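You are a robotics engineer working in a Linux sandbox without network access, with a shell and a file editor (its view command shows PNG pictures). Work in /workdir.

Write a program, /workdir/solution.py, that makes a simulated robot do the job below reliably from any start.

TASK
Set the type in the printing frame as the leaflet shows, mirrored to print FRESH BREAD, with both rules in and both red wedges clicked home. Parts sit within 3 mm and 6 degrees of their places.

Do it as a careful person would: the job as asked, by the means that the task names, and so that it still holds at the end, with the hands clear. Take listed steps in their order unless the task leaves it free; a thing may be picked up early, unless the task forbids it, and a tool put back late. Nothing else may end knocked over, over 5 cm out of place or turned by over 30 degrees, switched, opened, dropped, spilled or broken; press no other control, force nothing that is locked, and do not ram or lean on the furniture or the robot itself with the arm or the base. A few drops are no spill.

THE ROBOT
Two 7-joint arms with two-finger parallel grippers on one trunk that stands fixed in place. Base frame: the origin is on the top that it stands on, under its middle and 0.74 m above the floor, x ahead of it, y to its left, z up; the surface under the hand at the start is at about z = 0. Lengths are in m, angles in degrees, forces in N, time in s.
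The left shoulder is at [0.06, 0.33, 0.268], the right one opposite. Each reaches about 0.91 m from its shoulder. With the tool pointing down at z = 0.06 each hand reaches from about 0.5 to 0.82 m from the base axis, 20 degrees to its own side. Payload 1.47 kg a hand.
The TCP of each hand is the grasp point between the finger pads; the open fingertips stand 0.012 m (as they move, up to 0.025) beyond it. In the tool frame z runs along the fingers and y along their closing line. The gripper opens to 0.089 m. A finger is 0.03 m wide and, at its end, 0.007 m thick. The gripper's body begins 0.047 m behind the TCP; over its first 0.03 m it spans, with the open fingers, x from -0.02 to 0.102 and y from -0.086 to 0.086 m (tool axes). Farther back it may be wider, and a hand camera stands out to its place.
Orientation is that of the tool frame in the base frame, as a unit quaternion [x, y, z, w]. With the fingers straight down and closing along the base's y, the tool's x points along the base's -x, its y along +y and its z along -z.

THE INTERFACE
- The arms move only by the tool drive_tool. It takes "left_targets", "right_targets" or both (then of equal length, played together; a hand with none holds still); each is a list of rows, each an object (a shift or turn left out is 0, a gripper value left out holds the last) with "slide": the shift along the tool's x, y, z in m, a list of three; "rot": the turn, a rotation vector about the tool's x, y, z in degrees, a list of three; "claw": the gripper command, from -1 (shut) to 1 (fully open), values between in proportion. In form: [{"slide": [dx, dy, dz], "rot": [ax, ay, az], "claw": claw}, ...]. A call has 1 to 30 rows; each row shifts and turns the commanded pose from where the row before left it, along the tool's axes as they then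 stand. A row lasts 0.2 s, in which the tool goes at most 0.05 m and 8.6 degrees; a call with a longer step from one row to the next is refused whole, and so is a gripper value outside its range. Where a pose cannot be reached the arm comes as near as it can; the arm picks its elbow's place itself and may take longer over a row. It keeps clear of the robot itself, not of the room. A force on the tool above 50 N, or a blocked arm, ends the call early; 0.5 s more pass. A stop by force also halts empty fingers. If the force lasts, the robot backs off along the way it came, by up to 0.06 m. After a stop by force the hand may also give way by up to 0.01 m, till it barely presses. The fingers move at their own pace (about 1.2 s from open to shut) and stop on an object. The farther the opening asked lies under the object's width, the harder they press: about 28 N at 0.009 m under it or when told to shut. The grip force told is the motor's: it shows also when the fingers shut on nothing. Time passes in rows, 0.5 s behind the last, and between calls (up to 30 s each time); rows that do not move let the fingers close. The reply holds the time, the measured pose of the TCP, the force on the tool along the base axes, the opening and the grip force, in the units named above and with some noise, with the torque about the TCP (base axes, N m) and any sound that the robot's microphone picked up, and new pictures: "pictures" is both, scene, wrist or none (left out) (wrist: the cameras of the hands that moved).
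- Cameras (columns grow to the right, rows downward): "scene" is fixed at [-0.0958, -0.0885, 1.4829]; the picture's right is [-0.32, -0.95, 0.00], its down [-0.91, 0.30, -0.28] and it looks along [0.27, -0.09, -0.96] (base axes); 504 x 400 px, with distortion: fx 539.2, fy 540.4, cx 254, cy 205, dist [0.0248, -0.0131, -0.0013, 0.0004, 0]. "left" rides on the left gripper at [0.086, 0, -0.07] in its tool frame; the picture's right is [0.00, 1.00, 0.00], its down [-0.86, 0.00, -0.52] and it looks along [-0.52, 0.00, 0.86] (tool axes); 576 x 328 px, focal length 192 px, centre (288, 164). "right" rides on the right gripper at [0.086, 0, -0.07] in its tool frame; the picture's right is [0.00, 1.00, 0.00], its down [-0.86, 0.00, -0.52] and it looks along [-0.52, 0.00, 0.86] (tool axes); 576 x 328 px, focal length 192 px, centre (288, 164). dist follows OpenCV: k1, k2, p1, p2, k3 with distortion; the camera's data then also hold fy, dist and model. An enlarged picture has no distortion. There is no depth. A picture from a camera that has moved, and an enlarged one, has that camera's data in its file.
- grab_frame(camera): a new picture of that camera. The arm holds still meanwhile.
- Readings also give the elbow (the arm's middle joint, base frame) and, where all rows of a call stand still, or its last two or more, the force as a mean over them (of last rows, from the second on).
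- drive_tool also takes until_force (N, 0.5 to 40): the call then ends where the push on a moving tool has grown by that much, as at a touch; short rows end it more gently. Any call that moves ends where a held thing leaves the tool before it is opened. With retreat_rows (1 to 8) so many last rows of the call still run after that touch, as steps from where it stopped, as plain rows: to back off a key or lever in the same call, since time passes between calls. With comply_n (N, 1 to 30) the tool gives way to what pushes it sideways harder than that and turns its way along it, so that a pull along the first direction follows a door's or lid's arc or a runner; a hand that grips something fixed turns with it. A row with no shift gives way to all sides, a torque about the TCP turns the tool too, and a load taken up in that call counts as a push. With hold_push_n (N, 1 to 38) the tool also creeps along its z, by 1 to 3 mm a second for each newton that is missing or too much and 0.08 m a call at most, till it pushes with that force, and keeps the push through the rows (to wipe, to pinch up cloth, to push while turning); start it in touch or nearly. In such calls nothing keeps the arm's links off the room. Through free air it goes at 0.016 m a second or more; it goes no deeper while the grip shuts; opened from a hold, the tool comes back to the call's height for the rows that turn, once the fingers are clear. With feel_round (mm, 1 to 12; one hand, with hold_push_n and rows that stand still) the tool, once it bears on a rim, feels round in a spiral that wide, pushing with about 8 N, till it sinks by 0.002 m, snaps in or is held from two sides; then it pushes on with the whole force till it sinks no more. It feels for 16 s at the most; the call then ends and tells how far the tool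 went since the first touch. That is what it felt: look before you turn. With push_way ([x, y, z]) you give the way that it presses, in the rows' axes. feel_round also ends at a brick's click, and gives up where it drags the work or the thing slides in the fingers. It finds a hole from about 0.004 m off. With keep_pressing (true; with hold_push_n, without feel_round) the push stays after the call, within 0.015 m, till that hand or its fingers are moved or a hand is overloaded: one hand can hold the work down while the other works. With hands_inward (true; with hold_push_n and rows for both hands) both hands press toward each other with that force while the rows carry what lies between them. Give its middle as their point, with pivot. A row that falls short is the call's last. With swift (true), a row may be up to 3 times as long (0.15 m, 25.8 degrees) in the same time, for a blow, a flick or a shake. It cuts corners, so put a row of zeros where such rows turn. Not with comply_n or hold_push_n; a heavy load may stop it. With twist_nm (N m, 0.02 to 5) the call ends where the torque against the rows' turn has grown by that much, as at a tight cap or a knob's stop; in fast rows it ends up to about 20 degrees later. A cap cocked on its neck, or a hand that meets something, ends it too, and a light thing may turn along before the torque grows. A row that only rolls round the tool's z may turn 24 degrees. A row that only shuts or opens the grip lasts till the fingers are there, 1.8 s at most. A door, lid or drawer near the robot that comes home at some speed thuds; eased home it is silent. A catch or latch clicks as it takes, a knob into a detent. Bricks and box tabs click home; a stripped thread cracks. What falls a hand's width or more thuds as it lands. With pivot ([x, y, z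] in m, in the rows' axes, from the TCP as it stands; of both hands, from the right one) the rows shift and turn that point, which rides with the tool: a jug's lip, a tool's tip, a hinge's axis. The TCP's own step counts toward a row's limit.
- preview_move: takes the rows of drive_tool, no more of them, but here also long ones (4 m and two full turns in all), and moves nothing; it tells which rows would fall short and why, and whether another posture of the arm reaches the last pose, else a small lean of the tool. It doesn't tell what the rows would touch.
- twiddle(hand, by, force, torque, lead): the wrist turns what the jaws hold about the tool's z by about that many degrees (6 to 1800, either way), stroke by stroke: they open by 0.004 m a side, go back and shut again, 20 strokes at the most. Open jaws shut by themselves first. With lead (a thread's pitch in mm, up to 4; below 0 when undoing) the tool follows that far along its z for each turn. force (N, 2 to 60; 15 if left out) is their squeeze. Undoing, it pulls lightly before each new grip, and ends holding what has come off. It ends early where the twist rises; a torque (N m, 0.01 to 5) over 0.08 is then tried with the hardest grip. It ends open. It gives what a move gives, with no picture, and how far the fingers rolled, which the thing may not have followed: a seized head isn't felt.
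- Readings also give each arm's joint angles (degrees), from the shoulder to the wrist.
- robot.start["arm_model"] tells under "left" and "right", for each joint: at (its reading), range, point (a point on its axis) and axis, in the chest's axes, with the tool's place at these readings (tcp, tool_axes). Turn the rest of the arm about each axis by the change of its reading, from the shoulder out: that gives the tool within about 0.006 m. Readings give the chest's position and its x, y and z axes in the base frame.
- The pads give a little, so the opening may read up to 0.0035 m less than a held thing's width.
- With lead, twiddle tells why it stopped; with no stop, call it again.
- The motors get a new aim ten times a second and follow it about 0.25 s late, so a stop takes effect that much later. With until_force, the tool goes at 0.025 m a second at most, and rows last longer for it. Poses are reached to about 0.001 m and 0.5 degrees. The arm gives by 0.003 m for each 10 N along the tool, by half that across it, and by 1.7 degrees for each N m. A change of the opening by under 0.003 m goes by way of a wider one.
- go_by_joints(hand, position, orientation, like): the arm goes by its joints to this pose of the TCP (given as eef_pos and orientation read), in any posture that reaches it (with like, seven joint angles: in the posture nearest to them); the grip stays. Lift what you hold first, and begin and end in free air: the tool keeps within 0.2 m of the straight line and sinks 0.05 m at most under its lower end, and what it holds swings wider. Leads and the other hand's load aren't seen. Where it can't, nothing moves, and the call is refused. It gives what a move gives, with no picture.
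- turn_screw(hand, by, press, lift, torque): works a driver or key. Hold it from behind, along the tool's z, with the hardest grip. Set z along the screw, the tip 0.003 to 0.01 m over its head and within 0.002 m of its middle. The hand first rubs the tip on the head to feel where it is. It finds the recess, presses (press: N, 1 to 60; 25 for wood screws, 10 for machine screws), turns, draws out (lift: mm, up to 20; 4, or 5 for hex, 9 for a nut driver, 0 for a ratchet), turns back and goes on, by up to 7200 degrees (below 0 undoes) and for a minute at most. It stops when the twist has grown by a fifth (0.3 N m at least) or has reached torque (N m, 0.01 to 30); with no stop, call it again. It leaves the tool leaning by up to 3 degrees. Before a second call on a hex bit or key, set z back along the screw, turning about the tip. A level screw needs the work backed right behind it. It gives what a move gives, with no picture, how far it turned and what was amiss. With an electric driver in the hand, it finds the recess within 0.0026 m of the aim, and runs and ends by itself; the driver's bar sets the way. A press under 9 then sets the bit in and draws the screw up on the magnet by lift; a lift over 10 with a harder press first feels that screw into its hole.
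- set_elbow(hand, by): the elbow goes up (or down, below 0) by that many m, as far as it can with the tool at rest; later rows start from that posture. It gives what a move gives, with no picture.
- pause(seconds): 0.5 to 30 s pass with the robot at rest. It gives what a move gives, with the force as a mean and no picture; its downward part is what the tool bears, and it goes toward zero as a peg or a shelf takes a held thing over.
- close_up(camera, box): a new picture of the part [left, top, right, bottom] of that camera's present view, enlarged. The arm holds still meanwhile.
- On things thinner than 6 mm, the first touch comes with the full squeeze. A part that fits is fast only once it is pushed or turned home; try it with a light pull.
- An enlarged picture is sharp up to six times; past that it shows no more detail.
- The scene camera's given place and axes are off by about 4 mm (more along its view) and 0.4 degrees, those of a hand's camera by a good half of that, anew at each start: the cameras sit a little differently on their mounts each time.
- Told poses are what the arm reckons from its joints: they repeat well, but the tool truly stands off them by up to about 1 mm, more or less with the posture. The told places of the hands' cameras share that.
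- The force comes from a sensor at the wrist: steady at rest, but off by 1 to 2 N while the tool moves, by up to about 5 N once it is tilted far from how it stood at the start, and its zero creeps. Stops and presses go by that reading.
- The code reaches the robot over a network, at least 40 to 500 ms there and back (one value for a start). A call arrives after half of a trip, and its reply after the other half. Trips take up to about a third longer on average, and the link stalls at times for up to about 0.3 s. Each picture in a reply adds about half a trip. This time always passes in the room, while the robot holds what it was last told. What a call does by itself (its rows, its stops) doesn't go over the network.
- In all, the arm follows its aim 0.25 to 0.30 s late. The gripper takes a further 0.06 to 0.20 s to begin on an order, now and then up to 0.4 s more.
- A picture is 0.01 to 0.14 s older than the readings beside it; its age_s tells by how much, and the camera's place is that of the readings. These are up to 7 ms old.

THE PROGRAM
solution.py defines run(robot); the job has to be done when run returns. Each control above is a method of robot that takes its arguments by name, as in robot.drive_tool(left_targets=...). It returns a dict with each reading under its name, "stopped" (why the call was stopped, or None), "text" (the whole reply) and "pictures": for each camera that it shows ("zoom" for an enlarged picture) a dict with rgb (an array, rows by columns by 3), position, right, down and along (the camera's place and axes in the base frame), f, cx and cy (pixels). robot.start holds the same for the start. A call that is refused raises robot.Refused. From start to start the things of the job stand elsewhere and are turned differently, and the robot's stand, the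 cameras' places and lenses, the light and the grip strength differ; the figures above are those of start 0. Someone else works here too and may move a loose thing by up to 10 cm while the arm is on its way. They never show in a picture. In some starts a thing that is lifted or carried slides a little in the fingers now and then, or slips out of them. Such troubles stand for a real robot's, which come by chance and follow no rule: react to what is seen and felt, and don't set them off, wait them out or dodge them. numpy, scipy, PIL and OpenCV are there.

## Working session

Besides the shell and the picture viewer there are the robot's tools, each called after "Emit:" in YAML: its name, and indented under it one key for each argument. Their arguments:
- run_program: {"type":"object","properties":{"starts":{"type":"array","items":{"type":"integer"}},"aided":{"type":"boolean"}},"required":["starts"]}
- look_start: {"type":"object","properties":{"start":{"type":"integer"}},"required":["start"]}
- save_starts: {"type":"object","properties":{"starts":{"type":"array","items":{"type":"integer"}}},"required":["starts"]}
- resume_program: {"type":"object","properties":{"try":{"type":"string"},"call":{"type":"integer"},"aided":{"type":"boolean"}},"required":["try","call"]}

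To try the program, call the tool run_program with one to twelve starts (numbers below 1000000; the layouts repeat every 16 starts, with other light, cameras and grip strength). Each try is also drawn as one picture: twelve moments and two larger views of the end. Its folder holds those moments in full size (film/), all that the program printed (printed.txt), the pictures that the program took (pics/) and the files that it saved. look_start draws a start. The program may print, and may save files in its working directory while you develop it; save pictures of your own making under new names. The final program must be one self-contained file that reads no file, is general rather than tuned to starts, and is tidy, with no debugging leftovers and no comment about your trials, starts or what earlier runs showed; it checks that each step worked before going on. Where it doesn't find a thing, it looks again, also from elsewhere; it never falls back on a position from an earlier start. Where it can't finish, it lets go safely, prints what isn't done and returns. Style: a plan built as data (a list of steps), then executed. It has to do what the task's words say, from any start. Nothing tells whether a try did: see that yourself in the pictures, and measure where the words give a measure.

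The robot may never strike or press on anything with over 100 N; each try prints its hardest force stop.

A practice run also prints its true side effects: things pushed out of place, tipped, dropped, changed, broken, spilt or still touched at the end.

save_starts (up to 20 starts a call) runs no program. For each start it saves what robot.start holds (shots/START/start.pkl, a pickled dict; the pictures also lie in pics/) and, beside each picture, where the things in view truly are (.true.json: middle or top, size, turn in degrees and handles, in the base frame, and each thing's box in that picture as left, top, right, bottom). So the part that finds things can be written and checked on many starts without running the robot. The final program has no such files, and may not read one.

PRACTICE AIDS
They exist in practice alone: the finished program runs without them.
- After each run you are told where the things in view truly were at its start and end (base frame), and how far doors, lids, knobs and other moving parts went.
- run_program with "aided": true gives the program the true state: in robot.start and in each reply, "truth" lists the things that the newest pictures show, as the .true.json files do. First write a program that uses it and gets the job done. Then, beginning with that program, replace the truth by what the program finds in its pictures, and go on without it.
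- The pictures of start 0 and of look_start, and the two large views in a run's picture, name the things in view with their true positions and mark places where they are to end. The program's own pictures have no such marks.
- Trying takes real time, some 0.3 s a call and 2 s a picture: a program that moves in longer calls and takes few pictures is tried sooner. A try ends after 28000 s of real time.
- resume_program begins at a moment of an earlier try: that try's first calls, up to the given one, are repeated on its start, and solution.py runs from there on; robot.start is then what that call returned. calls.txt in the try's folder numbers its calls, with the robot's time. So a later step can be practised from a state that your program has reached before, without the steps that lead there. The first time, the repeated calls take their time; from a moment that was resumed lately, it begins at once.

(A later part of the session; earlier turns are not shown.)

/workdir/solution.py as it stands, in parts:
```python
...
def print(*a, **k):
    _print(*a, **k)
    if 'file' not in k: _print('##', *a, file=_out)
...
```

Emit:
run_program:
  starts: [236,237,238,239,240,241,242,243,244,245,246,247]

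```text
start 236: the program ran to its end; ended at 641 s after 522 calls; force stops 0; side effects: none; picture: runs/034_start236/film.png
truly, at the start (base frame, m): letter f block middle [0.451, -0.003, 0.012], turned -53.0 degrees; letter r block middle [0.163, -0.038, 0.012], turned -117.0 degrees; letter e block middle [0.489, -0.152, 0.012], turned 21.0 degrees; letter s block middle [0.158, 0.242, 0.012], turned -74.0 degrees; letter h block middle [0.141, -0.429, 0.012], turned -29.0 degrees; letter b block middle [0.358, -0.516, 0.012], turned -119.0 degrees; letter r block middle [0.296, -0.227, 0.016], turned -56.0 degrees; letter e block middle [0.24, 0.37, 0.012], turned -147.0 degrees; letter a block middle [0.464, 0.277, 0.016], turned 169.0 degrees; letter d block middle [0.449, 0.129, 0.012], turned -66.0 degrees; line rule middle [0.307, 0.145, 0.012], turned 5.0 degrees; line rule middle [0.372, -0.148, 0.012], turned 12.0 degrees; locking wedge middle [0.372, -0.346, 0.015], turned 81.0 degrees; locking wedge middle [0.137, 0.156, 0.011], turned -86.0 degrees; letter p block middle [0.376, -0.245, 0.016], turned -174.0 degrees; type tray middle [0.376, -0.317, 0.006], turned -90.0 degrees
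truly, at the end (base frame, m): letter f block middle [0.337, -0.069, 0.02], turned -90.0 degrees; letter r block middle [0.283, -0.04, 0.02], turned -90.0 degrees; letter e block middle [0.337, -0.009, 0.02], turned -90.0 degrees; letter s block middle [0.338, 0.02, 0.02], turned -90.0 degrees; letter h block middle [0.337, 0.05, 0.02], turned -90.0 degrees; letter b block middle [0.283, -0.071, 0.02], turned -90.0 degrees; letter r block middle [0.337, -0.04, 0.02], turned -90.0 degrees; letter e block middle [0.283, -0.01, 0.02], turned -90.0 degrees; letter a block middle [0.283, 0.022, 0.02], turned -90.0 degrees; letter d block middle [0.283, 0.054, 0.02], turned -90.0 degrees; line rule middle [0.24, -0.005, 0.02], turned -90.0 degrees; line rule middle [0.38, -0.006, 0.02], turned 90.0 degrees; locking wedge middle [0.337, 0.076, 0.019], turned 90.0 degrees; locking wedge middle [0.283, 0.081, 0.019], turned 90.0 degrees; letter o block middle [0.323, 0.418, 0.016], turned -95.0 degrees; type tray middle [0.394, 0.34, 0.006], turned -95.0 degrees
FRESH BREAD is set and locked.

start 237: the program ran to its end; ended at 642 s after 527 calls; force stops 0; side effects: none; picture: runs/034_start237/film.png
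truly, at the start (base frame, m): letter f block middle [0.51, -0.353, 0.012], turned -55.0 degrees; letter r block middle [0.114, -0.482, 0.012], turned 87.0 degrees; letter e block middle [0.436, -0.081, 0.012], turned 154.0 degrees; letter s block middle [0.6, 0.204, 0.012], turned 177.0 degrees; letter h block middle [0.29, -0.34, 0.016], turned 55.0 degrees; letter b block middle [0.384, -0.421, 0.016], turned 97.0 degrees; letter r block middle [0.201, -0.376, 0.012], turned -91.0 degrees; letter e block middle [0.11, 0.149, 0.012], turned -120.0 degrees; letter a block middle [0.458, 0.309, 0.016], turned 170.0 degrees; letter d block middle [0.457, 0.202, 0.016], turned 79.0 degrees; line rule middle [0.46, 0.025, 0.012], turned -26.0 degrees; line rule middle [0.406, -0.262, 0.012], turned 163.0 degrees; locking wedge middle [0.14, -0.236, 0.011], turned -101.0 degrees; type tray middle [0.355, -0.425, 0.006], turned -90.0 degrees; letter p block middle [0.355, -0.353, 0.016], turned -173.0 degrees; letter k block middle [0.355, 0.153, 0.016], turned -88.0 degrees
truly, at the end (base frame, m): letter f block middle [0.336, -0.169, 0.02], turned -90.0 degrees; letter r block middle [0.337, -0.14, 0.02], turned -90.0 degrees; letter e block middle [0.337, -0.109, 0.02], turned -90.0 degrees; letter s block middle [0.337, -0.08, 0.02], turned -90.0 degrees; letter h block middle [0.337, -0.049, 0.02], turned -90.0 degrees; letter b block middle [0.283, -0.171, 0.02], turned -90.0 degrees; letter r block middle [0.282, -0.14, 0.02], turned -90.0 degrees; letter e block middle [0.283, -0.11, 0.02], turned -90.0 degrees; letter a block middle [0.283, -0.079, 0.02], turned -90.0 degrees; letter d block middle [0.282, -0.046, 0.02], turned -90.0 degrees; line rule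 middle [0.24, -0.106, 0.02], turned -90.0 degrees; line rule middle [0.38, -0.107, 0.02], turned -90.0 degrees; locking wedge middle [0.283, -0.019, 0.019], turned -90.0 degrees; locking wedge middle [0.337, -0.024, 0.019], turned -90.0 degrees; type tray middle [0.355, -0.425, 0.006], turned -90.0 degrees; letter p block middle [0.355, -0.353, 0.016], turned -173.0 degrees
FRESH BREAD is set and locked.

start 238: the program ran to its end; ended at 804 s after 577 calls; force stops 0; side effects: none; picture: runs/034_start238/film.png
truly, at the start (base frame, m): letter f block middle [0.463, -0.14, 0.012], turned 151.0 degrees; letter r block middle [0.224, -0.623, 0.012], turned -96.0 degrees; letter e block middle [0.165, -0.097, 0.012], turned -108.0 degrees; letter s block middle [0.471, 0.285, 0.016], turned 63.0 degrees; letter h block middle [0.405, -0.439, 0.016], turned -159.0 degrees; letter b block middle [0.52, -0.317, 0.012], turned -88.0 degrees; letter r block middle [0.304, -0.506, 0.016], turned -81.0 degrees; letter e block middle [0.504, 0.015, 0.012], turned 96.0 degrees; letter a block middle [0.298, 0.272, 0.016], turned 125.0 degrees; letter d block middle [0.386, 0.313, 0.016], turned -178.0 degrees; line rule middle [0.422, -0.006, 0.012], turned 112.0 degrees; line rule middle [0.461, -0.257, 0.012], turned -169.0 degrees; locking wedge middle [0.25, -0.511, 0.015], turned -44.0 degrees; locking wedge middle [0.141, 0.171, 0.011], turned 38.0 degrees; leaflet middle [0.657, -0.099, 0.133], turned -89.0 degrees; letter k block middle [0.366, 0.193, 0.016], turned -99.0 degrees
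truly, at the end (base frame, m): letter f block middle [0.336, -0.167, 0.02], turned -90.0 degrees; letter r block middle [0.337, -0.138, 0.02], turned -90.0 degrees; letter e block middle [0.337, -0.108, 0.02], turned -90.0 degrees; letter s block middle [0.337, -0.079, 0.02], turned -90.0 degrees; letter h block middle [0.337, -0.049, 0.02], turned -90.0 degrees; letter b block middle [0.283, -0.171, 0.02], turned -90.0 degrees; letter r block middle [0.283, -0.14, 0.02], turned -90.0 degrees; letter e block middle [0.283, -0.11, 0.02], turned -90.0 degrees; letter a block middle [0.283, -0.079, 0.02], turned -90.0 degrees; letter d block middle [0.283, -0.046, 0.02], turned -90.0 degrees; line rule middle [0.24, -0.106, 0.02], turned 90.0 degrees; line rule middle [0.38, -0.106, 0.02], turned -90.0 degrees; locking wedge middle [0.337, -0.024, 0.019], turned 90.0 degrees; locking wedge middle [0.283, -0.02, 0.019], turned 90.0 degrees; type tray middle [0.355, -0.425, 0.006], turned -90.0 degrees; letter o block middle [0.318, 0.35, 0.016], turned -101.0 degrees
Trouble with the S in the far row: the S is no longer where it was.
Trouble with the B in the near row: the B slipped out of the fingers.
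Trouble with the rule in the near slot: the rule lies otherwise than it did.
FRESH BREAD is set and locked.

start 239: the program ran to its end; ended at 817 s after 544 calls; force stops 0; side effects: none; picture: runs/034_start239/film.png
truly, at the start (base frame, m): letter f block middle [0.081, -0.541, 0.012], turned 84.0 degrees; letter r block middle [0.405, -0.244, 0.012], turned 103.0 degrees; letter e block middle [0.312, -0.608, 0.012], turned -73.0 degrees; letter s block middle [0.415, -0.014, 0.012], turned -87.0 degrees; letter h block middle [0.006, -0.435, 0.012], turned 50.0 degrees; letter b block middle [0.202, -0.619, 0.012], turned 28.0 degrees; letter r block middle [0.425, -0.339, 0.015], turned 86.0 degrees; letter e block middle [0.338, 0.301, 0.016], turned -139.0 degrees; letter a block middle [0.217, 0.413, 0.012], turned 103.0 degrees; letter d block middle [0.038, 0.093, 0.012], turned 107.0 degrees; line rule middle [0.044, -0.16, 0.012], turned -74.0 degrees; line rule middle [0.379, -0.124, 0.012], turned -56.0 degrees; locking wedge middle [0.308, -0.508, 0.015], turned 81.0 degrees; locking wedge middle [0.417, 0.211, 0.011], turned -173.0 degrees; leaflet middle [0.561, -0.097, 0.133], turned -91.0 degrees; letter k block middle [0.255, 0.153, 0.016], turned -88.0 degrees
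truly, at the end (base frame, m): letter f block middle [0.237, -0.169, 0.02], turned -90.0 degrees; letter r block middle [0.236, -0.14, 0.02], turned -90.0 degrees; letter e block middle [0.183, -0.11, 0.02], turned -90.0 degrees; letter s block middle [0.237, -0.08, 0.02], turned -90.0 degrees; letter h block middle [0.237, -0.05, 0.02], turned -90.0 degrees; letter b block middle [0.183, -0.171, 0.02], turned -90.0 degrees; letter r block middle [0.182, -0.14, 0.02], turned -90.0 degrees; letter e block middle [0.237, -0.11, 0.02], turned -90.0 degrees; letter a block middle [0.184, -0.079, 0.02], turned -90.0 degrees; letter d block middle [0.184, -0.047, 0.02], turned -90.0 degrees; line rule middle [0.14, -0.105, 0.02], turned -90.0 degrees; line rule middle [0.28, -0.107, 0.02], turned -90.0 degrees; locking wedge middle [0.183, -0.02, 0.019], turned -90.0 degrees; locking wedge middle [0.237, -0.024, 0.019], turned 90.0 degrees; type tray middle [0.255, -0.425, 0.006], turned -90.0 degrees; letter p block middle [0.255, -0.353, 0.016], turned -173.0 degrees
Trouble with the H in the far row: the right hand falls short of the H.
FRESH BREAD is set and locked.

start 240: the program ran to its end; ended at 810 s after 522 calls; force stops 0; side effects: none; picture: runs/034_start240/film.png
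truly, at the start (base frame, m): letter f block middle [0.442, -0.507, 0.016], turned -84.0 degrees; letter r block middle [0.434, -0.594, 0.016], turned -112.0 degrees; letter e block middle [0.182, -0.511, 0.012], turned 30.0 degrees; letter s block middle [0.381, -0.049, 0.012], turned -71.0 degrees; letter h block middle [0.401, -0.713, 0.012], turned 143.0 degrees; letter b block middle [0.235, -0.379, 0.012], turned 166.0 degrees; letter r block middle [0.459, -0.452, 0.016], turned 77.0 degrees; letter e block middle [0.562, 0.123, 0.012], turned -136.0 degrees; letter a block middle [0.338, 0.131, 0.016], turned -49.0 degrees; letter d block middle [0.115, 0.099, 0.012], turned -110.0 degrees; line rule middle [0.187, -0.081, 0.012], turned 37.0 degrees; line rule middle [0.409, -0.343, 0.012], turned 25.0 degrees; locking wedge middle [0.117, -0.517, 0.011], turned 129.0 degrees; locking wedge middle [0.423, 0.158, 0.015], turned 42.0 degrees; letter k block middle [0.355, 0.053, 0.016], turned -88.0 degrees; type tray middle [0.355, 0.125, 0.006], turned -90.0 degrees
truly, at the end (base frame, m): letter f block middle [0.337, -0.269, 0.02], turned -90.0 degrees; letter r block middle [0.283, -0.24, 0.02], turned -90.0 degrees; letter e block middle [0.283, -0.21, 0.02], turned -90.0 degrees; letter s block middle [0.337, -0.18, 0.02], turned -90.0 degrees; letter h block middle [0.336, -0.149, 0.02], turned -90.0 degrees; letter b block middle [0.283, -0.271, 0.02], turned -90.0 degrees; letter r block middle [0.337, -0.24, 0.02], turned -90.0 degrees; letter e block middle [0.337, -0.209, 0.02], turned -90.0 degrees; letter a block middle [0.283, -0.179, 0.02], turned -90.0 degrees; letter d block middle [0.283, -0.146, 0.02], turned -90.0 degrees; line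 rule middle [0.38, -0.206, 0.02], turned 90.0 degrees; line rule middle [0.24, -0.205, 0.02], turned 90.0 degrees; locking wedge middle [0.283, -0.12, 0.019], turned -90.0 degrees; locking wedge middle [0.337, -0.124, 0.019], turned 90.0 degrees; type tray middle [0.355, -0.525, 0.006], turned -90.0 degrees; letter p block middle [0.355, -0.453, 0.016], turned -173.0 degrees
Trouble with the H in the far row: the H is no longer where it was.
Trouble with the wedge in the near row: the right hand falls short of the wedge.
Trouble with the wedge in the near row: the right hand falls short of the wedge.
FRESH BREAD is set and locked.

start 241: the program ran to its end; ended at 944 s after 596 calls; force stops 0; side effects: none; picture: runs/034_start241/film.png
truly, at the start (base frame, m): letter f block middle [0.282, -0.174, 0.016], turned 6.0 degrees; letter r block middle [0.388, -0.096, 0.016], turned -56.0 degrees; letter e block middle [0.091, -0.215, 0.012], turned -79.0 degrees; letter s block middle [0.236, 0.473, 0.016], turned 41.0 degrees; letter h block middle [0.064, -0.082, 0.012], turned 158.0 degrees; letter b block middle [0.324, -0.38, 0.012], turned -49.0 degrees; letter r block middle [0.339, -0.266, 0.016], turned -22.0 degrees; letter a block middle [0.386, 0.421, 0.016], turned 59.0 degrees; letter d block middle [0.401, 0.562, 0.016], turned -56.0 degrees; line rule middle [0.395, 0.144, 0.012], turned -104.0 degrees; line rule middle [0.38, 0.01, 0.012], turned 3.0 degrees; locking wedge middle [0.515, -0.059, 0.011], turned 72.0 degrees; locking wedge middle [0.397, 0.514, 0.015], turned -88.0 degrees; leaflet middle [0.592, 0.223, 0.133], turned -86.0 degrees; letter p block middle [0.305, -0.103, 0.016], turned -173.0 degrees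; letter k block middle [0.32, 0.42, 0.016], turned -84.0 degrees
truly, at the end (base frame, m): letter f block middle [0.287, 0.081, 0.02], turned -90.0 degrees; letter r block middle [0.287, 0.11, 0.02], turned -90.0 degrees; letter e block middle [0.232, 0.14, 0.02], turned -90.0 degrees; letter s block middle [0.287, 0.17, 0.02], turned -90.0 degrees; letter h block middle [0.287, 0.2, 0.02], turned -90.0 degrees; letter b block middle [0.233, 0.079, 0.02], turned -90.0 degrees; letter r block middle [0.233, 0.11, 0.02], turned -90.0 degrees; letter e block middle [0.287, 0.141, 0.02], turned -90.0 degrees; letter a block middle [0.233, 0.171, 0.02], turned -90.0 degrees; letter d block middle [0.232, 0.204, 0.02], turned -90.0 degrees; line rule middle [0.33, 0.144, 0.02], turned -90.0 degrees; line rule middle [0.19, 0.144, 0.02], turned -90.0 degrees; locking wedge middle [0.233, 0.23, 0.019], turned 90.0 degrees; locking wedge middle [0.287, 0.226, 0.019], turned 90.0 degrees; letter o block middle [0.232, 0.558, 0.016], turned -86.0 degrees; type tray middle [0.315, 0.492, 0.006], turned -86.0 degrees
Trouble with the H in the far row: the H slipped out of the fingers.
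FRESH BREAD is set and locked.

start 242: the program ran to its end; ended at 611 s after 497 calls; force stops 0; side effects: none; picture: runs/034_start242/film.png
truly, at the start (base frame, m): letter f block middle [0.442, -0.614, 0.016], turned -6.0 degrees; letter r block middle [0.295, -0.358, 0.012], turned 142.0 degrees; letter e block middle [0.446, -0.327, 0.012], turned 170.0 degrees; letter s block middle [0.133, -0.006, 0.012], turned 89.0 degrees; letter h block middle [0.521, -0.441, 0.012], turned 164.0 degrees; letter b block middle [0.306, -0.543, 0.016], turned -49.0 degrees; letter r block middle [0.516, -0.567, 0.015], turned -44.0 degrees; letter e block middle [0.291, 0.175, 0.016], turned 92.0 degrees; letter a block middle [0.29, 0.073, 0.016], turned -3.0 degrees; letter d block middle [0.191, 0.152, 0.016], turned 128.0 degrees; line rule middle [0.416, -0.034, 0.012], turned 2.0 degrees; line rule middle [0.475, -0.199, 0.012], turned -121.0 degrees; locking wedge middle [0.236, -0.365, 0.011], turned -87.0 degrees; locking wedge middle [0.079, 0.091, 0.011], turned 21.0 degrees; letter p block middle [0.355, -0.453, 0.016], turned -173.0 degrees; type tray middle [0.355, -0.525, 0.006], turned -90.0 degrees
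truly, at the end (base frame, m): letter f block middle [0.337, -0.269, 0.02], turned -90.0 degrees; letter r block middle [0.337, -0.239, 0.02], turned -90.0 degrees; letter e block middle [0.337, -0.209, 0.02], turned -90.0 degrees; letter s block middle [0.337, -0.18, 0.02], turned -90.0 degrees; letter h block middle [0.337, -0.15, 0.02], turned -90.0 degrees; letter b block middle [0.283, -0.271, 0.02], turned -90.0 degrees; letter r block middle [0.283, -0.24, 0.02], turned -90.0 degrees; letter e block middle [0.283, -0.209, 0.02], turned -90.0 degrees; letter a block middle [0.283, -0.179, 0.02], turned -90.0 degrees; letter d block middle [0.283, -0.147, 0.02], turned -90.0 degrees; line rule middle [0.38, -0.206, 0.02], turned -90.0 degrees; line rule middle [0.241, -0.206, 0.02], turned -90.0 degrees; locking wedge middle [0.337, -0.124, 0.019], turned 90.0 degrees; locking wedge middle [0.283, -0.119, 0.019], turned 90.0 degrees; type tray middle [0.355, -0.525, 0.006], turned -90.0 degrees; letter p block middle [0.355, -0.453, 0.016], turned -173.0 degrees
FRESH BREAD is set and locked.

start 243: the program ran to its end; ended at 947 s after 625 calls; force stops 0; side effects: none; picture: runs/034_start243/film.png
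truly, at the start (base frame, m): letter f block middle [0.313, 0.028, 0.012], turned -178.0 degrees; letter r block middle [0.39, -0.133, 0.016], turned 114.0 degrees; letter e block middle [0.418, 0.078, 0.012], turned 51.0 degrees; letter s block middle [0.464, 0.236, 0.012], turned 179.0 degrees; letter h block middle [0.097, -0.118, 0.012], turned -134.0 degrees; letter b block middle [0.47, -0.303, 0.012], turned -153.0 degrees; letter r block middle [0.265, -0.169, 0.016], turned -169.0 degrees; letter e block middle [0.433, 0.585, 0.016], turned 111.0 degrees; letter a block middle [0.238, 0.508, 0.016], turned -105.0 degrees; letter d block middle [0.272, 0.364, 0.012], turned -7.0 degrees; line rule middle [0.405, 0.339, 0.012], turned 153.0 degrees; locking wedge middle [0.182, 0.206, 0.011], turned -56.0 degrees; leaflet middle [0.649, 0.2, 0.133], turned -90.0 degrees; letter p block middle [0.355, -0.053, 0.016], turned -173.0 degrees; type tray middle [0.355, -0.125, 0.006], turned -90.0 degrees; letter k block middle [0.342, 0.462, 0.016], turned -87.0 degrees
truly, at the end (base frame, m): letter f block middle [0.338, 0.131, 0.02], turned -90.0 degrees; letter r block middle [0.283, 0.16, 0.02], turned -90.0 degrees; letter e block middle [0.282, 0.19, 0.02], turned -90.0 degrees; letter s block middle [0.337, 0.221, 0.02], turned -90.0 degrees; letter h block middle [0.337, 0.251, 0.02], turned -90.0 degrees; letter b block middle [0.284, 0.129, 0.02], turned -90.0 degrees; letter r block middle [0.337, 0.161, 0.02], turned -90.0 degrees; letter e block middle [0.337, 0.191, 0.02], turned -90.0 degrees; letter a block middle [0.283, 0.222, 0.02], turned -90.0 degrees; letter d block middle [0.283, 0.254, 0.02], turned -90.0 degrees; line rule middle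 [0.38, 0.194, 0.02], turned 90.0 degrees; line rule middle [0.24, 0.193, 0.02], turned 90.0 degrees; locking wedge middle [0.283, 0.281, 0.019], turned -90.0 degrees; locking wedge middle [0.337, 0.276, 0.019], turned -90.0 degrees; letter o block middle [0.26, 0.604, 0.016], turned -89.0 degrees; type tray middle [0.34, 0.534, 0.006], turned -89.0 degrees
Trouble with the F in the far row: the F is no longer where it was.
Trouble with the wedge in the far row: the fingers missed the wedge.
FRESH BREAD is set and locked.

start 244: the program ran to its end; ended at 739 s after 579 calls; force stops 0; side effects: none; picture: runs/034_start244/film.png
truly, at the start (base frame, m): letter f block middle [0.307, -0.39, 0.016], turned 120.0 degrees; letter r block middle [0.381, -0.402, 0.016], turned 153.0 degrees; letter e block middle [0.125, -0.193, 0.012], turned -3.0 degrees; letter s block middle [0.154, 0.071, 0.012], turned 35.0 degrees; letter h block middle [0.351, -0.162, 0.012], turned -19.0 degrees; letter b block middle [0.331, -0.505, 0.012], turned 150.0 degrees; letter r block middle [0.422, -0.32, 0.016], turned 114.0 degrees; letter e block middle [0.305, 0.351, 0.016], turned 107.0 degrees; letter a block middle [0.371, 0.343, 0.016], turned -173.0 degrees; letter d block middle [0.482, 0.075, 0.012], turned -161.0 degrees; line rule middle [0.46, -0.066, 0.012], turned -73.0 degrees; line rule middle [0.11, -0.088, 0.012], turned -21.0 degrees; locking wedge middle [0.519, -0.262, 0.011], turned -168.0 degrees; locking wedge middle [0.134, 0.131, 0.011], turned -171.0 degrees; leaflet middle [0.64, -0.007, 0.133], turned -87.0 degrees; type tray middle [0.355, -0.325, 0.006], turned -90.0 degrees
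truly, at the end (base frame, m): letter f block middle [0.337, -0.069, 0.02], turned -90.0 degrees; letter r block middle [0.283, -0.04, 0.02], turned -90.0 degrees; letter e block middle [0.283, -0.009, 0.02], turned -90.0 degrees; letter s block middle [0.337, 0.02, 0.02], turned -90.0 degrees; letter h block middle [0.337, 0.05, 0.02], turned -90.0 degrees; letter b block middle [0.283, -0.071, 0.02], turned -90.0 degrees; letter r block middle [0.336, -0.04, 0.02], turned -90.0 degrees; letter e block middle [0.336, -0.01, 0.02], turned -90.0 degrees; letter a block middle [0.282, 0.022, 0.02], turned -90.0 degrees; letter d block middle [0.283, 0.054, 0.02], turned -90.0 degrees; line rule middle [0.379, -0.006, 0.02], turned -90.0 degrees; line rule middle [0.24, -0.006, 0.02], turned 90.0 degrees; locking wedge middle [0.283, 0.08, 0.019], turned 90.0 degrees; locking wedge middle [0.337, 0.076, 0.019], turned -90.0 degrees; letter o block middle [0.179, 0.392, 0.016], turned -85.0 degrees; type tray middle [0.264, 0.328, 0.006], turned -85.0 degrees
Trouble with the E in the near row: the right hand falls short of the E.
FRESH BREAD is set and locked.

start 245: the program ran to its end; ended at 720 s after 580 calls; force stops 0; side effects: none; picture: runs/034_start245/film.png
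truly, at the start (base frame, m): letter f block middle [0.106, -0.122, 0.012], turned 137.0 degrees; letter e block middle [0.418, -0.113, 0.012], turned -41.0 degrees; letter s block middle [0.456, 0.19, 0.012], turned -4.0 degrees; letter h block middle [0.341, -0.371, 0.016], turned -140.0 degrees; letter b block middle [0.239, -0.368, 0.016], turned 32.0 degrees; letter r block middle [0.226, -0.456, 0.016], turned 125.0 degrees; letter e block middle [0.242, 0.245, 0.016], turned -107.0 degrees; letter a block middle [0.077, 0.121, 0.012], turned -111.0 degrees; letter d block middle [0.431, -0.016, 0.012], turned 17.0 degrees; line rule middle [0.204, 0.114, 0.012], turned -11.0 degrees; line rule middle [0.294, -0.213, 0.012], turned 3.0 degrees; locking wedge middle [0.259, -0.306, 0.015], turned 119.0 degrees; locking wedge middle [0.014, 0.209, 0.011], turned -152.0 degrees; printed proof pad middle [0.59, -0.47, 0.003], turned -95.0 degrees; type tray middle [0.313, -0.362, 0.006], turned -88.0 degrees; letter p block middle [0.311, -0.29, 0.016], turned -172.0 degrees
truly, at the end (base frame, m): letter f block middle [0.287, -0.119, 0.02], turned -90.0 degrees; letter r block middle [0.233, -0.09, 0.02], turned -90.0 degrees; letter e block middle [0.287, -0.059, 0.02], turned -90.0 degrees; letter s block middle [0.287, -0.03, 0.02], turned -90.0 degrees; letter h block middle [0.287, 0.0, 0.02], turned -90.0 degrees; letter b block middle [0.233, -0.121, 0.02], turned -90.0 degrees; letter r block middle [0.287, -0.09, 0.02], turned -90.0 degrees; letter e block middle [0.233, -0.06, 0.02], turned -90.0 degrees; letter a block middle [0.233, -0.029, 0.02], turned -90.0 degrees; letter d block middle [0.233, 0.004, 0.02], turned -90.0 degrees; line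 rule middle [0.19, -0.057, 0.02], turned -90.0 degrees; line rule middle [0.33, -0.056, 0.02], turned 90.0 degrees; locking wedge middle [0.287, 0.026, 0.019], turned 90.0 degrees; locking wedge middle [0.233, 0.03, 0.019], turned 90.0 degrees; letter o block middle [0.243, 0.377, 0.016], turned -94.0 degrees; type tray middle [0.313, -0.362, 0.006], turned -88.0 degrees
Trouble with the S in the far row: the S does not sit in the fingers as it should.
Trouble with the S in the far row: the S slipped out of the fingers.
Trouble with the E in the near row: the left hand falls short of the E.
Trouble with the E in the near row: the left hand falls short of the E.
Trouble with the wedge in the far row: the right hand falls short of the wedge.
FRESH BREAD is set and locked.

start 246: the program ran to its end; ended at 757 s after 508 calls; force stops 0; side effects: none; picture: runs/034_start246/film.png
truly, at the start (base frame, m): letter f block middle [0.223, -0.198, 0.012], turned 35.0 degrees; letter r block middle [0.314, -0.56, 0.012], turned 38.0 degrees; letter e block middle [0.522, -0.384, 0.015], turned -103.0 degrees; letter s block middle [0.535, 0.253, 0.012], turned -42.0 degrees; letter h block middle [0.166, -0.454, 0.012], turned -105.0 degrees; letter b block middle [0.499, -0.172, 0.012], turned 72.0 degrees; letter r block middle [0.299, -0.434, 0.016], turned 128.0 degrees; letter e block middle [0.399, 0.302, 0.016], turned 164.0 degrees; letter a block middle [0.326, 0.398, 0.016], turned 43.0 degrees; letter d block middle [0.22, 0.257, 0.016], turned -34.0 degrees; line rule middle [0.439, 0.121, 0.012], turned -174.0 degrees; line rule middle [0.117, -0.043, 0.012], turned 125.0 degrees; locking wedge middle [0.449, -0.42, 0.015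], turned 76.0 degrees; locking wedge middle [0.427, 0.045, 0.011], turned -180.0 degrees; letter p block middle [0.355, -0.303, 0.016], turned -173.0 degrees; type tray middle [0.355, -0.375, 0.006], turned -90.0 degrees
truly, at the end (base frame, m): letter f block middle [0.337, -0.119, 0.02], turned -90.0 degrees; letter r block middle [0.283, -0.09, 0.02], turned -90.0 degrees; letter e block middle [0.283, -0.06, 0.02], turned -90.0 degrees; letter s block middle [0.337, -0.03, 0.02], turned -90.0 degrees; letter h block middle [0.337, 0.001, 0.02], turned -90.0 degrees; letter b block middle [0.282, -0.121, 0.02], turned -90.0 degrees; letter r block middle [0.337, -0.09, 0.02], turned -90.0 degrees; letter e block middle [0.337, -0.059, 0.02], turned -90.0 degrees; letter a block middle [0.283, -0.029, 0.02], turned -90.0 degrees; letter d block middle [0.283, 0.004, 0.02], turned -90.0 degrees; line rule middle [0.38, -0.056, 0.02], turned 90.0 degrees; line rule middle [0.24, -0.056, 0.02], turned -90.0 degrees; locking wedge middle [0.283, 0.031, 0.019], turned 90.0 degrees; locking wedge middle [0.337, 0.026, 0.019], turned 90.0 degrees; letter o block middle [0.216, 0.368, 0.016], turned -78.0 degrees; type tray middle [0.355, -0.375, 0.006], turned -90.0 degrees
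FRESH BREAD is set and locked.

start 247: the program ran to its end; ended at 899 s after 615 calls; force stops 0; side effects: none; picture: runs/034_start247/film.png
truly, at the start (base frame, m): letter f block middle [0.42, -0.403, 0.016], turned -3.0 degrees; letter r block middle [0.324, -0.301, 0.016], turned -66.0 degrees; letter s block middle [0.448, 0.142, 0.012], turned -51.0 degrees; letter h block middle [0.455, -0.09, 0.012], turned 9.0 degrees; letter b block middle [0.262, -0.309, 0.016], turned 15.0 degrees; letter r block middle [0.111, -0.054, 0.012], turned -63.0 degrees; letter e block middle [0.405, 0.413, 0.016], turned 47.0 degrees; letter a block middle [0.166, 0.317, 0.012], turned 157.0 degrees; letter d block middle [0.077, 0.176, 0.012], turned 167.0 degrees; line rule middle [0.226, 0.159, 0.012], turned 3.0 degrees; line rule middle [0.323, -0.166, 0.012], turned -174.0 degrees; locking wedge middle [0.431, -0.492, 0.011], turned -24.0 degrees; locking wedge middle [0.489, -0.007, 0.011], turned 154.0 degrees; leaflet middle [0.663, -0.019, 0.133], turned -91.0 degrees; letter k block middle [0.38, 0.296, 0.016], turned -83.0 degrees; type tray middle [0.362, -0.318, 0.006], turned -90.0 degrees
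truly, at the end (base frame, m): letter f block middle [0.338, -0.069, 0.02], turned -90.0 degrees; letter r block middle [0.337, -0.04, 0.02], turned -90.0 degrees; letter e block middle [0.283, -0.01, 0.02], turned -90.0 degrees; letter s block middle [0.337, 0.02, 0.02], turned -90.0 degrees; letter h block middle [0.337, 0.05, 0.02], turned -90.0 degrees; letter b block middle [0.283, -0.071, 0.02], turned -90.0 degrees; letter r block middle [0.283, -0.04, 0.02], turned -90.0 degrees; letter e block middle [0.336, -0.009, 0.02], turned -90.0 degrees; letter a block middle [0.283, 0.022, 0.02], turned -90.0 degrees; letter d block middle [0.283, 0.055, 0.02], turned -90.0 degrees; line rule middle [0.24, -0.007, 0.02], turned -90.0 degrees; line rule middle [0.38, -0.006, 0.02], turned -90.0 degrees; locking wedge middle [0.337, 0.076, 0.019], turned 90.0 degrees; locking wedge middle [0.283, 0.081, 0.019], turned 90.0 degrees; letter o block middle [0.289, 0.433, 0.016], turned -85.0 degrees; type tray middle [0.373, 0.368, 0.006], turned -85.0 degrees
Trouble with the R in the far row: the R is no longer where it was.
Trouble with the D in the near row: the left hand falls short of the D.
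FRESH BREAD is set and locked.
```

```bash
cd /workdir/runs; for d in 034_*; do echo -n "$d snaps $(grep -c 'snap' $d/log.txt) ; "; done; echo; cut -c1-200 034_start238/log.txt | grep -v "identify.*None\|head pan\|stops so far" | grep -A42 "^> set_part (the F" ; grep -A40 "> proofread" 034_start238/log.txt | cut -c1-160 | head -22; grep -h -B12 -A8 "slipped" 034_start2{38,41,45}/log.txt | cut -c1-200 | grep -v "identify.*None"
```

```text
034_start236 snaps 2 ; 034_start237 snaps 2 ; 034_start238 snaps 2 ; 034_start239 snaps 2 ; 034_start240 snaps 2 ; 034_start241 snaps 2 ; 034_start242 snaps 2 ; 034_start243 snaps 2 ; 034_start244 snaps 2 ; 034_start245 snaps 2 ; 034_start246 snaps 2 ; 034_start247 snaps 2 ; 
> set_part (the F in the far row) t=140 cpu=21 sw [34, 2]
> find_parts (None) t=140 cpu=21 sw [34, 2]
> pick (Move(0.3 right Hold(kind='F', face='foot', turn=0, pitch=0, slant=0, depth=0.007, slide=0.0) <0.4649 -0.1398 -0.0020 y151.3 t0.0> <0.3367 -0.1688 0.0080 y-89.8 t0.0>)) t=146 cpu=21 sw [18, 2]
  < identify (right, type, [ 0.46 -0.14 -0.  ]) -> Part(F <0.4623 -0.1392 0.0006 y151.1 t0.2>)
    drive 6 {'until_force': 6} <0.4657 -0.1411 0.0368 y151.0 t179.7> F [0.3, 0.2, -0.1] w 0.0467  
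> insert (right, the F in the far row) t=160 cpu=21 sw [18, 43]
    fit sight_load F pic 95 [-0.42  0.79  0.57] [-0.15  0.52  0.07] sup 0.79
    fit sight_frame frame pic 96 [-0.16 -0.12  0.04] [-0.18  0.07 -0.02] sup 0.88
    drive 4 {'until_force': 6} <0.3363 -0.1631 0.0595 y-90.0 t179.6> F [0.2, 0.2, -0.3] w 0.0361  
    settle [0.15 0.41 0.28] [0.06 0.05 0.14] 1.0s
    drive 9 {'until_force': 8} <0.3362 -0.1624 0.0466 y-90.0 t179.6> F [0.2, 0.3, -0.3] w 0.0361  
    drive 4 {'until_force': 5} <0.3359 -0.1649 0.0465 y-89.9 t179.6> F [0.3, 1.0, -0.4] w 0.0361  
    drive 7 {'until_force': 4} <0.3360 -0.1648 0.0444 y-90.0 t179.7> F [0.2, 0.7, 0.7] w 0.0361 row 5 (right hand): TOUCH 
  < insert  -> Part(F <0.3367 -0.1678 0.0086 y-89.9 t0.4>)
    fit sight_frame frame pic 97 [-0.09 -0.38  0.14] [-0.19  0.05 -0.03] sup 0.86
    fit shows_seated F pic 98 [ 0.28 -0.36  0.01] [0.12 0.35 0.15] sup 1.00
  < sits_well (right, the F in the far row) -> True
> set_part (the R in the far row) t=179 cpu=22 sw [18, 43]
> find_parts (None) t=179 cpu=22 sw [18, 43]
> pick (Move(0.7 right Hold(kind='R', face='foot', turn=180, pitch=0, slant=0, depth=0.007, slide=0.0) <0.2241 -0.6214 -0.0013 y-95.4 t0.0> <0.3366 -0.1394 0.0080 y-89.8 t0.0>)) t=179 cpu=22 sw [18, 4
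  < identify (right, type, [ 0.22 -0.62 -0.  ]) -> Part(R <0.2244 -0.6212 0.0005 y-95.4 t0.2>)
    drive 7 {'until_force': 6} <0.2247 -0.6206 0.0369 y84.7 t179.8> F [0.2, 0.4, -0.4] w 0.0471  
> insert (right, the R in the far row) t=196 cpu=23 sw [18, 20]
    fit sight_load R pic 100 [0.15 0.45 0.1 ] [-0.06 -0.13  0.25] sup 0.79
    fit sight_frame frame pic 101 [-0.34 -0.21  0.41] [-0.18 -0.05  0.02] sup 0.43
    drive 4 {'until_force': 6} <0.3358 -0.1350 0.0598 y89.8 t179.7> F [0.2, 0.4, -0.4] w 0.0361  
    settle [ 0.4   0.33 -0.23] [ 0.19 -0.16  0.16] 0.9s
    drive 10 {'until_force': 8} <0.3362 -0.1352 0.0476 y89.8 t179.7> F [0.1, 0.3, -0.5] w 0.0361  
    drive 4 {'until_force': 5} <0.3362 -0.1390 0.0478 y89.8 t179.5> F [0.2, 0.6, -0.5] w 0.0361  
    drive 7 {'until_force': 4} <0.3362 -0.1387 0.0454 y89.8 t179.7> F [-0.2, 0.4, 0.9] w 0.0361 row 5 (right hand): TOUCH 
  < insert  -> Part(R <0.3367 -0.1393 0.0091 y-89.9 t0.1>)
    fit sight_frame frame pic 102 [-0.24 -0.27  0.38] [-0.14 -0.06  0.03] sup 0.60
    fit shows_seated R pic 103 [ 0.32 -0.13 -0.11] [-0.08 -0.59 -0.12] sup 1.00
  < sits_well (right, the R in the far row) -> True
> set_part (the E in the far row) t=216 cpu=24 sw [18, 67]
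> find_parts (None) t=221 cpu=24 sw [18, 2]
> pick (Move(0.1 right Hold(kind='E', face='foot', turn=0, pitch=0, slant=0, depth=0.007, slide=0.0) <0.1648 -0.0979 -0.0021 y-107.4 t0.0> <0.3365 -0.1088 0.0080 y-89.8 t0.0>)) t=221 cpu=24 sw [18, 2]
  < identify (right, type, [ 0.16 -0.1  -0.  ]) -> Part(E <0.1650 -0.0976 0.0007 y-107.5 t0.1>)
    drive 6 {'until_force': 6} <0.1658 -0.0950 0.0375 y-107.7 t179.8> F [0.0, 0.4, -0.2] w 0.0471  
> insert (right, the E in the far row) t=236 cpu=24 sw [18, 43]
    fit sight_load E pic 105 [ 0.47 -0.09 -0.78] [-0.06  0.34  0.05] sup 0.86
    fit sight_frame frame pic 106 [-0.12 -0.18 -0.05] [-0.23  0.06  0.03] sup 0.88
    drive 4 {'until_force': 6} <0.3370 -0.1027 0.0603 y-89.8 t179.5> F [0.1, 0.2, -0.3] w 0.0361  
> proofread () t=790 cpu=42 sw [102, 20]
    fit sight_frame frame pic 173 [-0.61  1.01  0.46] [-0.01 -0.07 -0.24] sup 0.40
    fit shows_seated F pic 174 [-1.71  0.85 -0.22] [-0.1  -0.36  0.08] sup 1.00
    fit shows_seated R pic 174 [-2.05  1.12 -0.33] [ 0.15 -0.19  0.35] sup 1.00
    fit shows_seated E pic 174 [-1.16  1.15 -0.1 ] [ 0.07 -0.46  0.1 ] sup 1.00
    fit shows_seated S pic 174 [-1.86  0.06 -0.27] [ 0.12 -0.17  0.2 ] sup 0.53
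    fit shows_seated H pic 174 [-0.36  1.03 -0.07] [ 0.1  -0.25 -0.07] sup 0.93
    fit shows_seated B pic 174 [ 0.23 -0.18 -1.06] [-0.53 -0.05  0.52] sup 0.65
    fit shows_seated R pic 174 [-0.24  0.33 -0.76] [-0.24 -0.69 -0.01] sup 0.73
    fit shows_seated E pic 174 [ 0.41  0.74 -0.84] [-0.12 -0.52 -0.61] sup 0.60
    fit shows_seated A pic 174 [-0.34 -0.22 -0.44] [-0.48 -0.74  0.18] sup 0.83
    fit shows_seated D pic 174 [-0.27 -0.24 -0.44] [ 0.05 -0.76  0.14] sup 1.00
    fit shows_seated wedge pic 174 [0.06 1.11 0.13] [-0.06  0.02  0.1 ] sup 1.00
    fit shows_seated wedge pic 174 [-0.02 -0.6  -0.34] [-0.09 -0.05  0.34] sup 1.00
    fit shows_seated rule pic 174 [ 0.97  1.37 -1.88] [-0.51  0.08 -0.03] sup 1.00
    fit shows_seated rule pic 174 [-0.56 -0.33 -1.64] [ 0.82  0.79 -0.23] sup 1.00
    straighten left [-106.3, -47.0, 36.2, 135.9, 32.7, 72.4, -28.8] -> [-79.5, -37.7, 18.6, 137.3, 15.0, 64.7, -13.3] 1.5s None
## FRESH BREAD is set and locked.
    drive 7 {'until_force': 4} <0.3363 -0.0468 0.0448 y-89.8 t179.4> F [0.0, -0.2, -0.1] w 0.0361 row 4 (right hand): TOUCH 
  < insert  -> Part(H <0.3370 -0.0489 0.0085 y-89.7 t0.4>)
    fit sight_frame frame pic 121 [-0.4   0.35  0.06] [-0.16  0.08  0.07] sup 0.87
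    fit shows_seated H pic 122 [-0.82 -0.23  0.1 ] [0.07 0.59 0.1 ] sup 1.00
  < sits_well (right, the H in the far row) -> True
> set_part (the B in the near row) t=356 cpu=29 sw [19, 37]
> find_parts (None) t=356 cpu=29 sw [19, 37]
> pick (Move(2.4 right Hold(kind='B', face='foot', turn=0, pitch=0, slant=0, depth=0.007, slide=0.0) <0.5229 -0.3175 -0.0011 y-87.8 t0.0> <0.2827 -0.1714 0.0080 y-89.8 t0.0>)) t=356 cpu=29 sw [19, 37]
  < identify (right, type, [ 0.52 -0.32 -0.  ]) -> Part(B <0.5201 -0.3157 0.0004 y-87.8 t0.4>)
    drive 7 {'until_force': 6} <0.5202 -0.3144 0.0358 y-87.6 t179.8> F [0.0, -0.1, -0.4] w 0.0471  
> insert (right, the B in the near row) t=368 cpu=29 sw [19, 16]
    drive 14 {} <0.3441 -0.1832 0.0757 y-89.4 t179.7> F [-0.2, -0.1, -0.1] w 0.0 row 12 (right hand): the held thing left the tool 
## Trouble with the B in the near row: the B slipped out of the fingers.
> find_parts ([ 0.34 -0.18  0.08]) t=372 cpu=29 sw [19, 27]
  < identify (right, type, [ 0.36 -0.2   0.01]) -> Part(B <0.3584 -0.1980 0.0193 y-85.8 t0.2>)
> examine (type, [ 0.36 -0.34  0.  ]) t=378 cpu=30 sw [19, 38]
> examine (type, [ 0.31 -0.34  0.  ]) t=378 cpu=30 sw [19, 38]
> pick (Move(0.1 left Hold(kind='B', face='foot', turn=180, pitch=0, slant=0, depth=0.007, slide=0.0) <0.3584 -0.1980 0.0193 y-85.8 t0.0> <0.2827 -0.1714 0.0080 y-89.8 t0.0>)) t=383 cpu=30 sw [19, 2]
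  < identify (left, type, [ 0.36 -0.2   0.02]) -> Part(B <0.3591 -0.1977 0.0199 y-85.9 t0.4>)
    drive 6 {'until_force': 6} <0.3585 -0.1971 0.0563 y93.9 t179.8> F [-0.7, -0.2, 0.4] w 0.0471  
> insert (left, the B in the near row) t=402 cpu=30 sw [54, 2]
--
  < insert  -> Part(S <0.2865 0.1700 0.0084 y-89.4 t0.3>)
    fit sight_frame frame pic 113 [ 0.61  0.12 -0.12] [-0.19 -0.04  0.32] sup 0.88
    fit shows_seated S pic 114 [ 0.99 -0.51 -0.07] [ 0.13 -0.42 -0.11] sup 1.00
  < sits_well (left, the S in the far row) -> True
> set_part (the H in the far row) t=358 cpu=26 sw [44, 20]
> find_parts (None) t=358 cpu=26 sw [44, 20]
    straighten left [1.6, -50.2, -38.6, 135.5, -36.3, 74.9, 31.7] -> [-80.0, -38.3, 18.8, 137.6, 15.6, 64.8, -13.7] 2.7s None
> pick (Move(12.3 right Hold(kind='H', face='foot', turn=180, pitch=24, slant=0, depth=0.007, slide=0.0) <0.0617 -0.0845 -0.0003 y158.5 t0.0> <0.1700 0.0000 0.0000 y90.0 t0.0>)) t=368 cpu=27 sw [19, 2
  < identify (right, type, [ 0.06 -0.08 -0.  ]) -> Part(H <0.0633 -0.0826 0.0003 y158.1 t1.3>)
    drive 7 {'until_force': 6} <0.0735 -0.0862 0.0372 y-22.2 t156.1> F [-0.3, 1.2, -0.2] w 0.0467  
> put_down (right, <0.1700 0.0000 0.0000 y90.0 t0.0>) t=386 cpu=27 sw [19, 42]
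    drive 14 {} <0.0743 -0.0874 0.0771 y-22.2 t156.0> F [-0.4, 1.3, -0.4] w 0.0 row 1 (right hand): the held thing left the tool 
## Trouble with the H in the far row: the H slipped out of the fingers.
> find_parts ([ 0.07 -0.09  0.08]) t=389 cpu=27 sw [19, 41]
  < identify (right, type, [ 0.06 -0.08  0.  ]) -> Part(H <0.0597 -0.0836 -0.0024 y163.7 t3.0>)
> pick (Move(11.4 left Hold(kind='H', face='foot', turn=270, pitch=0, slant=0, depth=0.007, slide=0.0) <0.0597 -0.0836 -0.0024 y163.7 t0.0> <0.1400 -0.0300 0.0000 y180.0 t0.0>)) t=407 cpu=29 sw [19, 3
  < identify (left, type, [ 0.06 -0.08 -0.  ]) -> Part(H <0.0614 -0.0827 0.0001 y162.9 t0.2>)
    drive 7 {'until_force': 6} <0.0624 -0.0826 0.0369 y72.9 t179.9> F [-0.3, 0.3, 0.4] w 0.0411  
> put_down (left, <0.1400 -0.0300 0.0000 y180.0 t0.0>) t=426 cpu=29 sw [97, 3]
    HIGH CARRY 0.13 [-89.83   0.41   0.08 -17.25] -> [-77.47   0.37   0.08 -12.53]
    drive 15 {'until_force': 4} <0.1399 -0.0301 0.0373 y90.2 t179.9> F [-0.6, 0.2, 0.7] w 0.0296 row 13 (left hand): TOUCH 
--
  < sits_well (left, the E in the far row) -> True
> set_part (the S in the far row) t=225 cpu=25 sw [79, 27]
    straighten left [-159.6, 63.8, 136.0, 133.6, -50.0, 88.5, 44.2] -> [-80.9, -38.9, 19.5, 137.7, 16.0, 64.8, -13.6] 3.8s None
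> find_parts (None) t=235 cpu=25 sw [20, 27]
> pick (Move(0.1 left Hold(kind='S', face='foot', turn=180, pitch=0, slant=0, depth=0.007, slide=0.0) <0.4570 0.1913 -0.0020 y-4.2 t0.0> <0.2868 -0.0298 0.0080 y-89.9 t0.0>)) t=235 cpu=25 sw [20, 27]
  < identify (left, type, [ 0.46  0.19 -0.  ]) -> Part(S <0.4571 0.1906 0.0001 y-4.1 t0.1>)
    drive 7 {'until_force': 6} <0.4552 0.1912 0.0368 y176.0 t179.9> F [-0.3, -0.2, -0.1] w 0.0467  
> insert (left, the S in the far row) t=246 cpu=25 sw [67, 27]
    fit sight_load S pic 104 [0.46 0.74 1.26] [ 0.12 -0.42  0.2 ] sup 0.11
## Trouble with the S in the far row: the S does not sit in the fingers as it should.
> put_down (left, <0.3800 0.0900 0.0000 y45.0 t0.0>) t=250 cpu=26 sw [77, 27]
    drive 23 {} <0.2872 -0.0286 0.0765 y90.2 t179.6> F [-0.6, -0.1, -0.4] w 0.0 row 1 (left hand): the held thing left the tool 
## Trouble with the S in the far row: the S slipped out of the fingers.
    straighten left [-158.9, 63.1, 135.1, 133.3, -50.1, 88.0, 43.9] -> [-79.3, -37.7, 19.2, 137.6, 15.0, 64.0, -12.6] 4.5s None
> find_parts ([ 0.29 -0.03  0.08]) t=264 cpu=27 sw [19, 27]
  < identify (left, type, [ 0.31 -0.01  0.01]) -> Part(S <0.3122 -0.0136 0.0192 y-80.7 t0.2>)
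> pick (Move(0.1 left Hold(kind='S', face='foot', turn=180, pitch=0, slant=0, depth=0.007, slide=0.0) <0.3122 -0.0136 0.0192 y-80.7 t0.0> <0.2868 -0.0298 0.0080 y-89.9 t0.0>)) t=271 cpu=27 sw [87, 27]
  < identify (left, type, [ 0.31 -0.01  0.02]) -> Part(S <0.3120 -0.0138 0.0195 y-80.9 t0.3>)
    drive 7 {'until_force': 6} <0.3119 -0.0126 0.0558 y99.0 t179.7> F [-0.3, -0.3, -0.1] w 0.0472  
> insert (left, the S in the far row) t=282 cpu=28 sw [110, 27]
    fit sight_load S pic 109 [-0.4   0.72  0.2 ] [ 0.22 -0.14  0.01] sup 0.76
```

View /workdir/runs/034_start238/film.png

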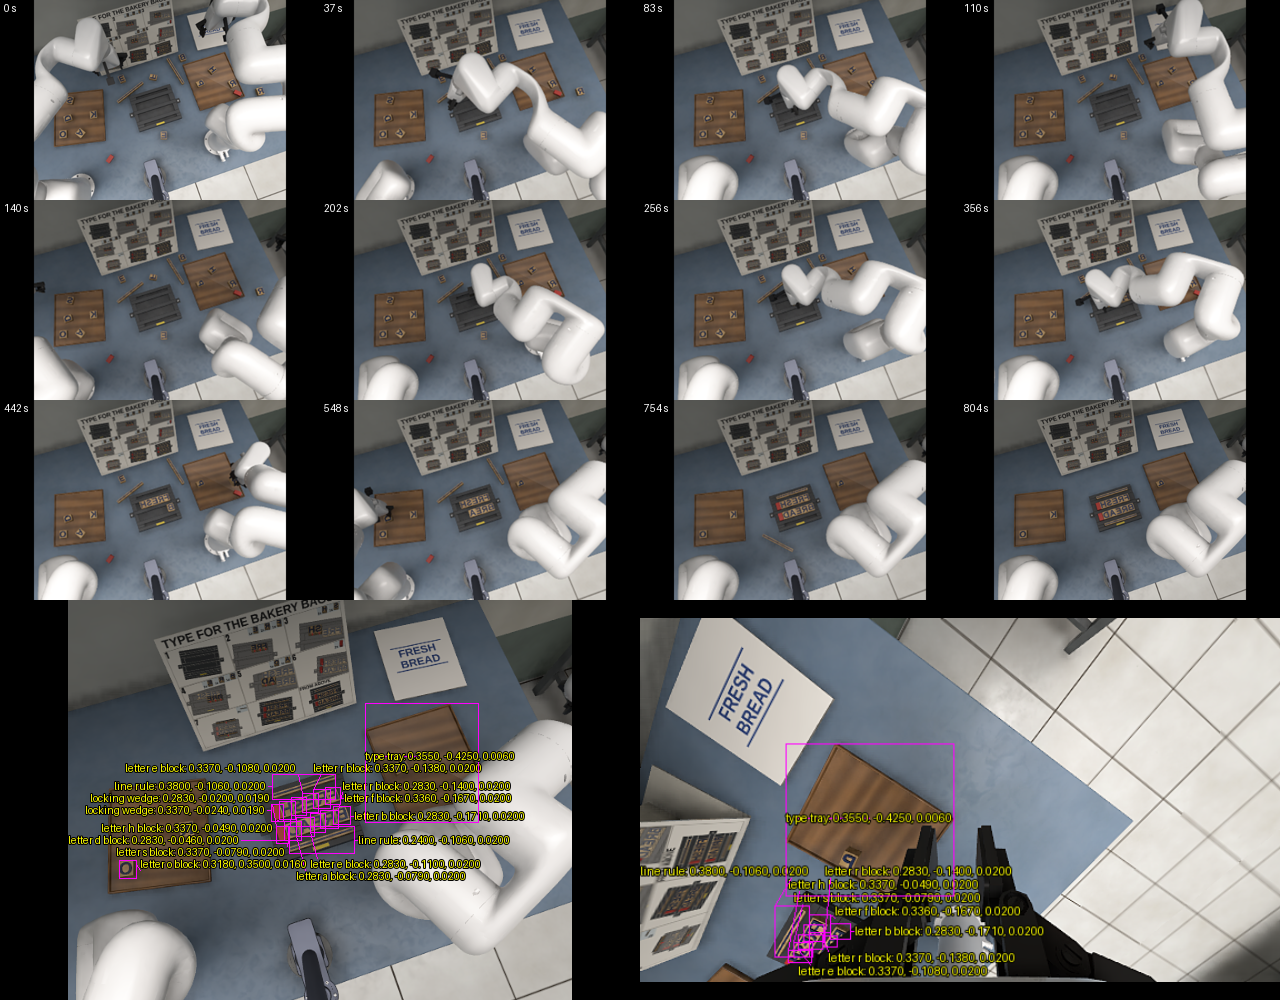

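```bash
cd /workdir/dev; cat p[0-9]_*.py > all.py; cp all.py ../solution.py; cd ..; python3 -c "import solution; print(len(open('solution.py').read().splitlines()))"; grep -n "print(\|open(\|pickle\|_LOG\|truth" solution.py; awk 'length>120' solution.py; md5sum solution.py
```

```text
1866
1802:                print(f'Trouble with {place}: {trouble}.')
1860:            print(f'Cannot {step.name}: {error}.')
1861:            print('Not done: ' + '; '.join(step.name for step in plan[number:]) + '.')
1866:    print('FRESH BREAD is set and locked.')
a189d79d6f4bd05ba8a03d1dbda4b377  solution.py
```

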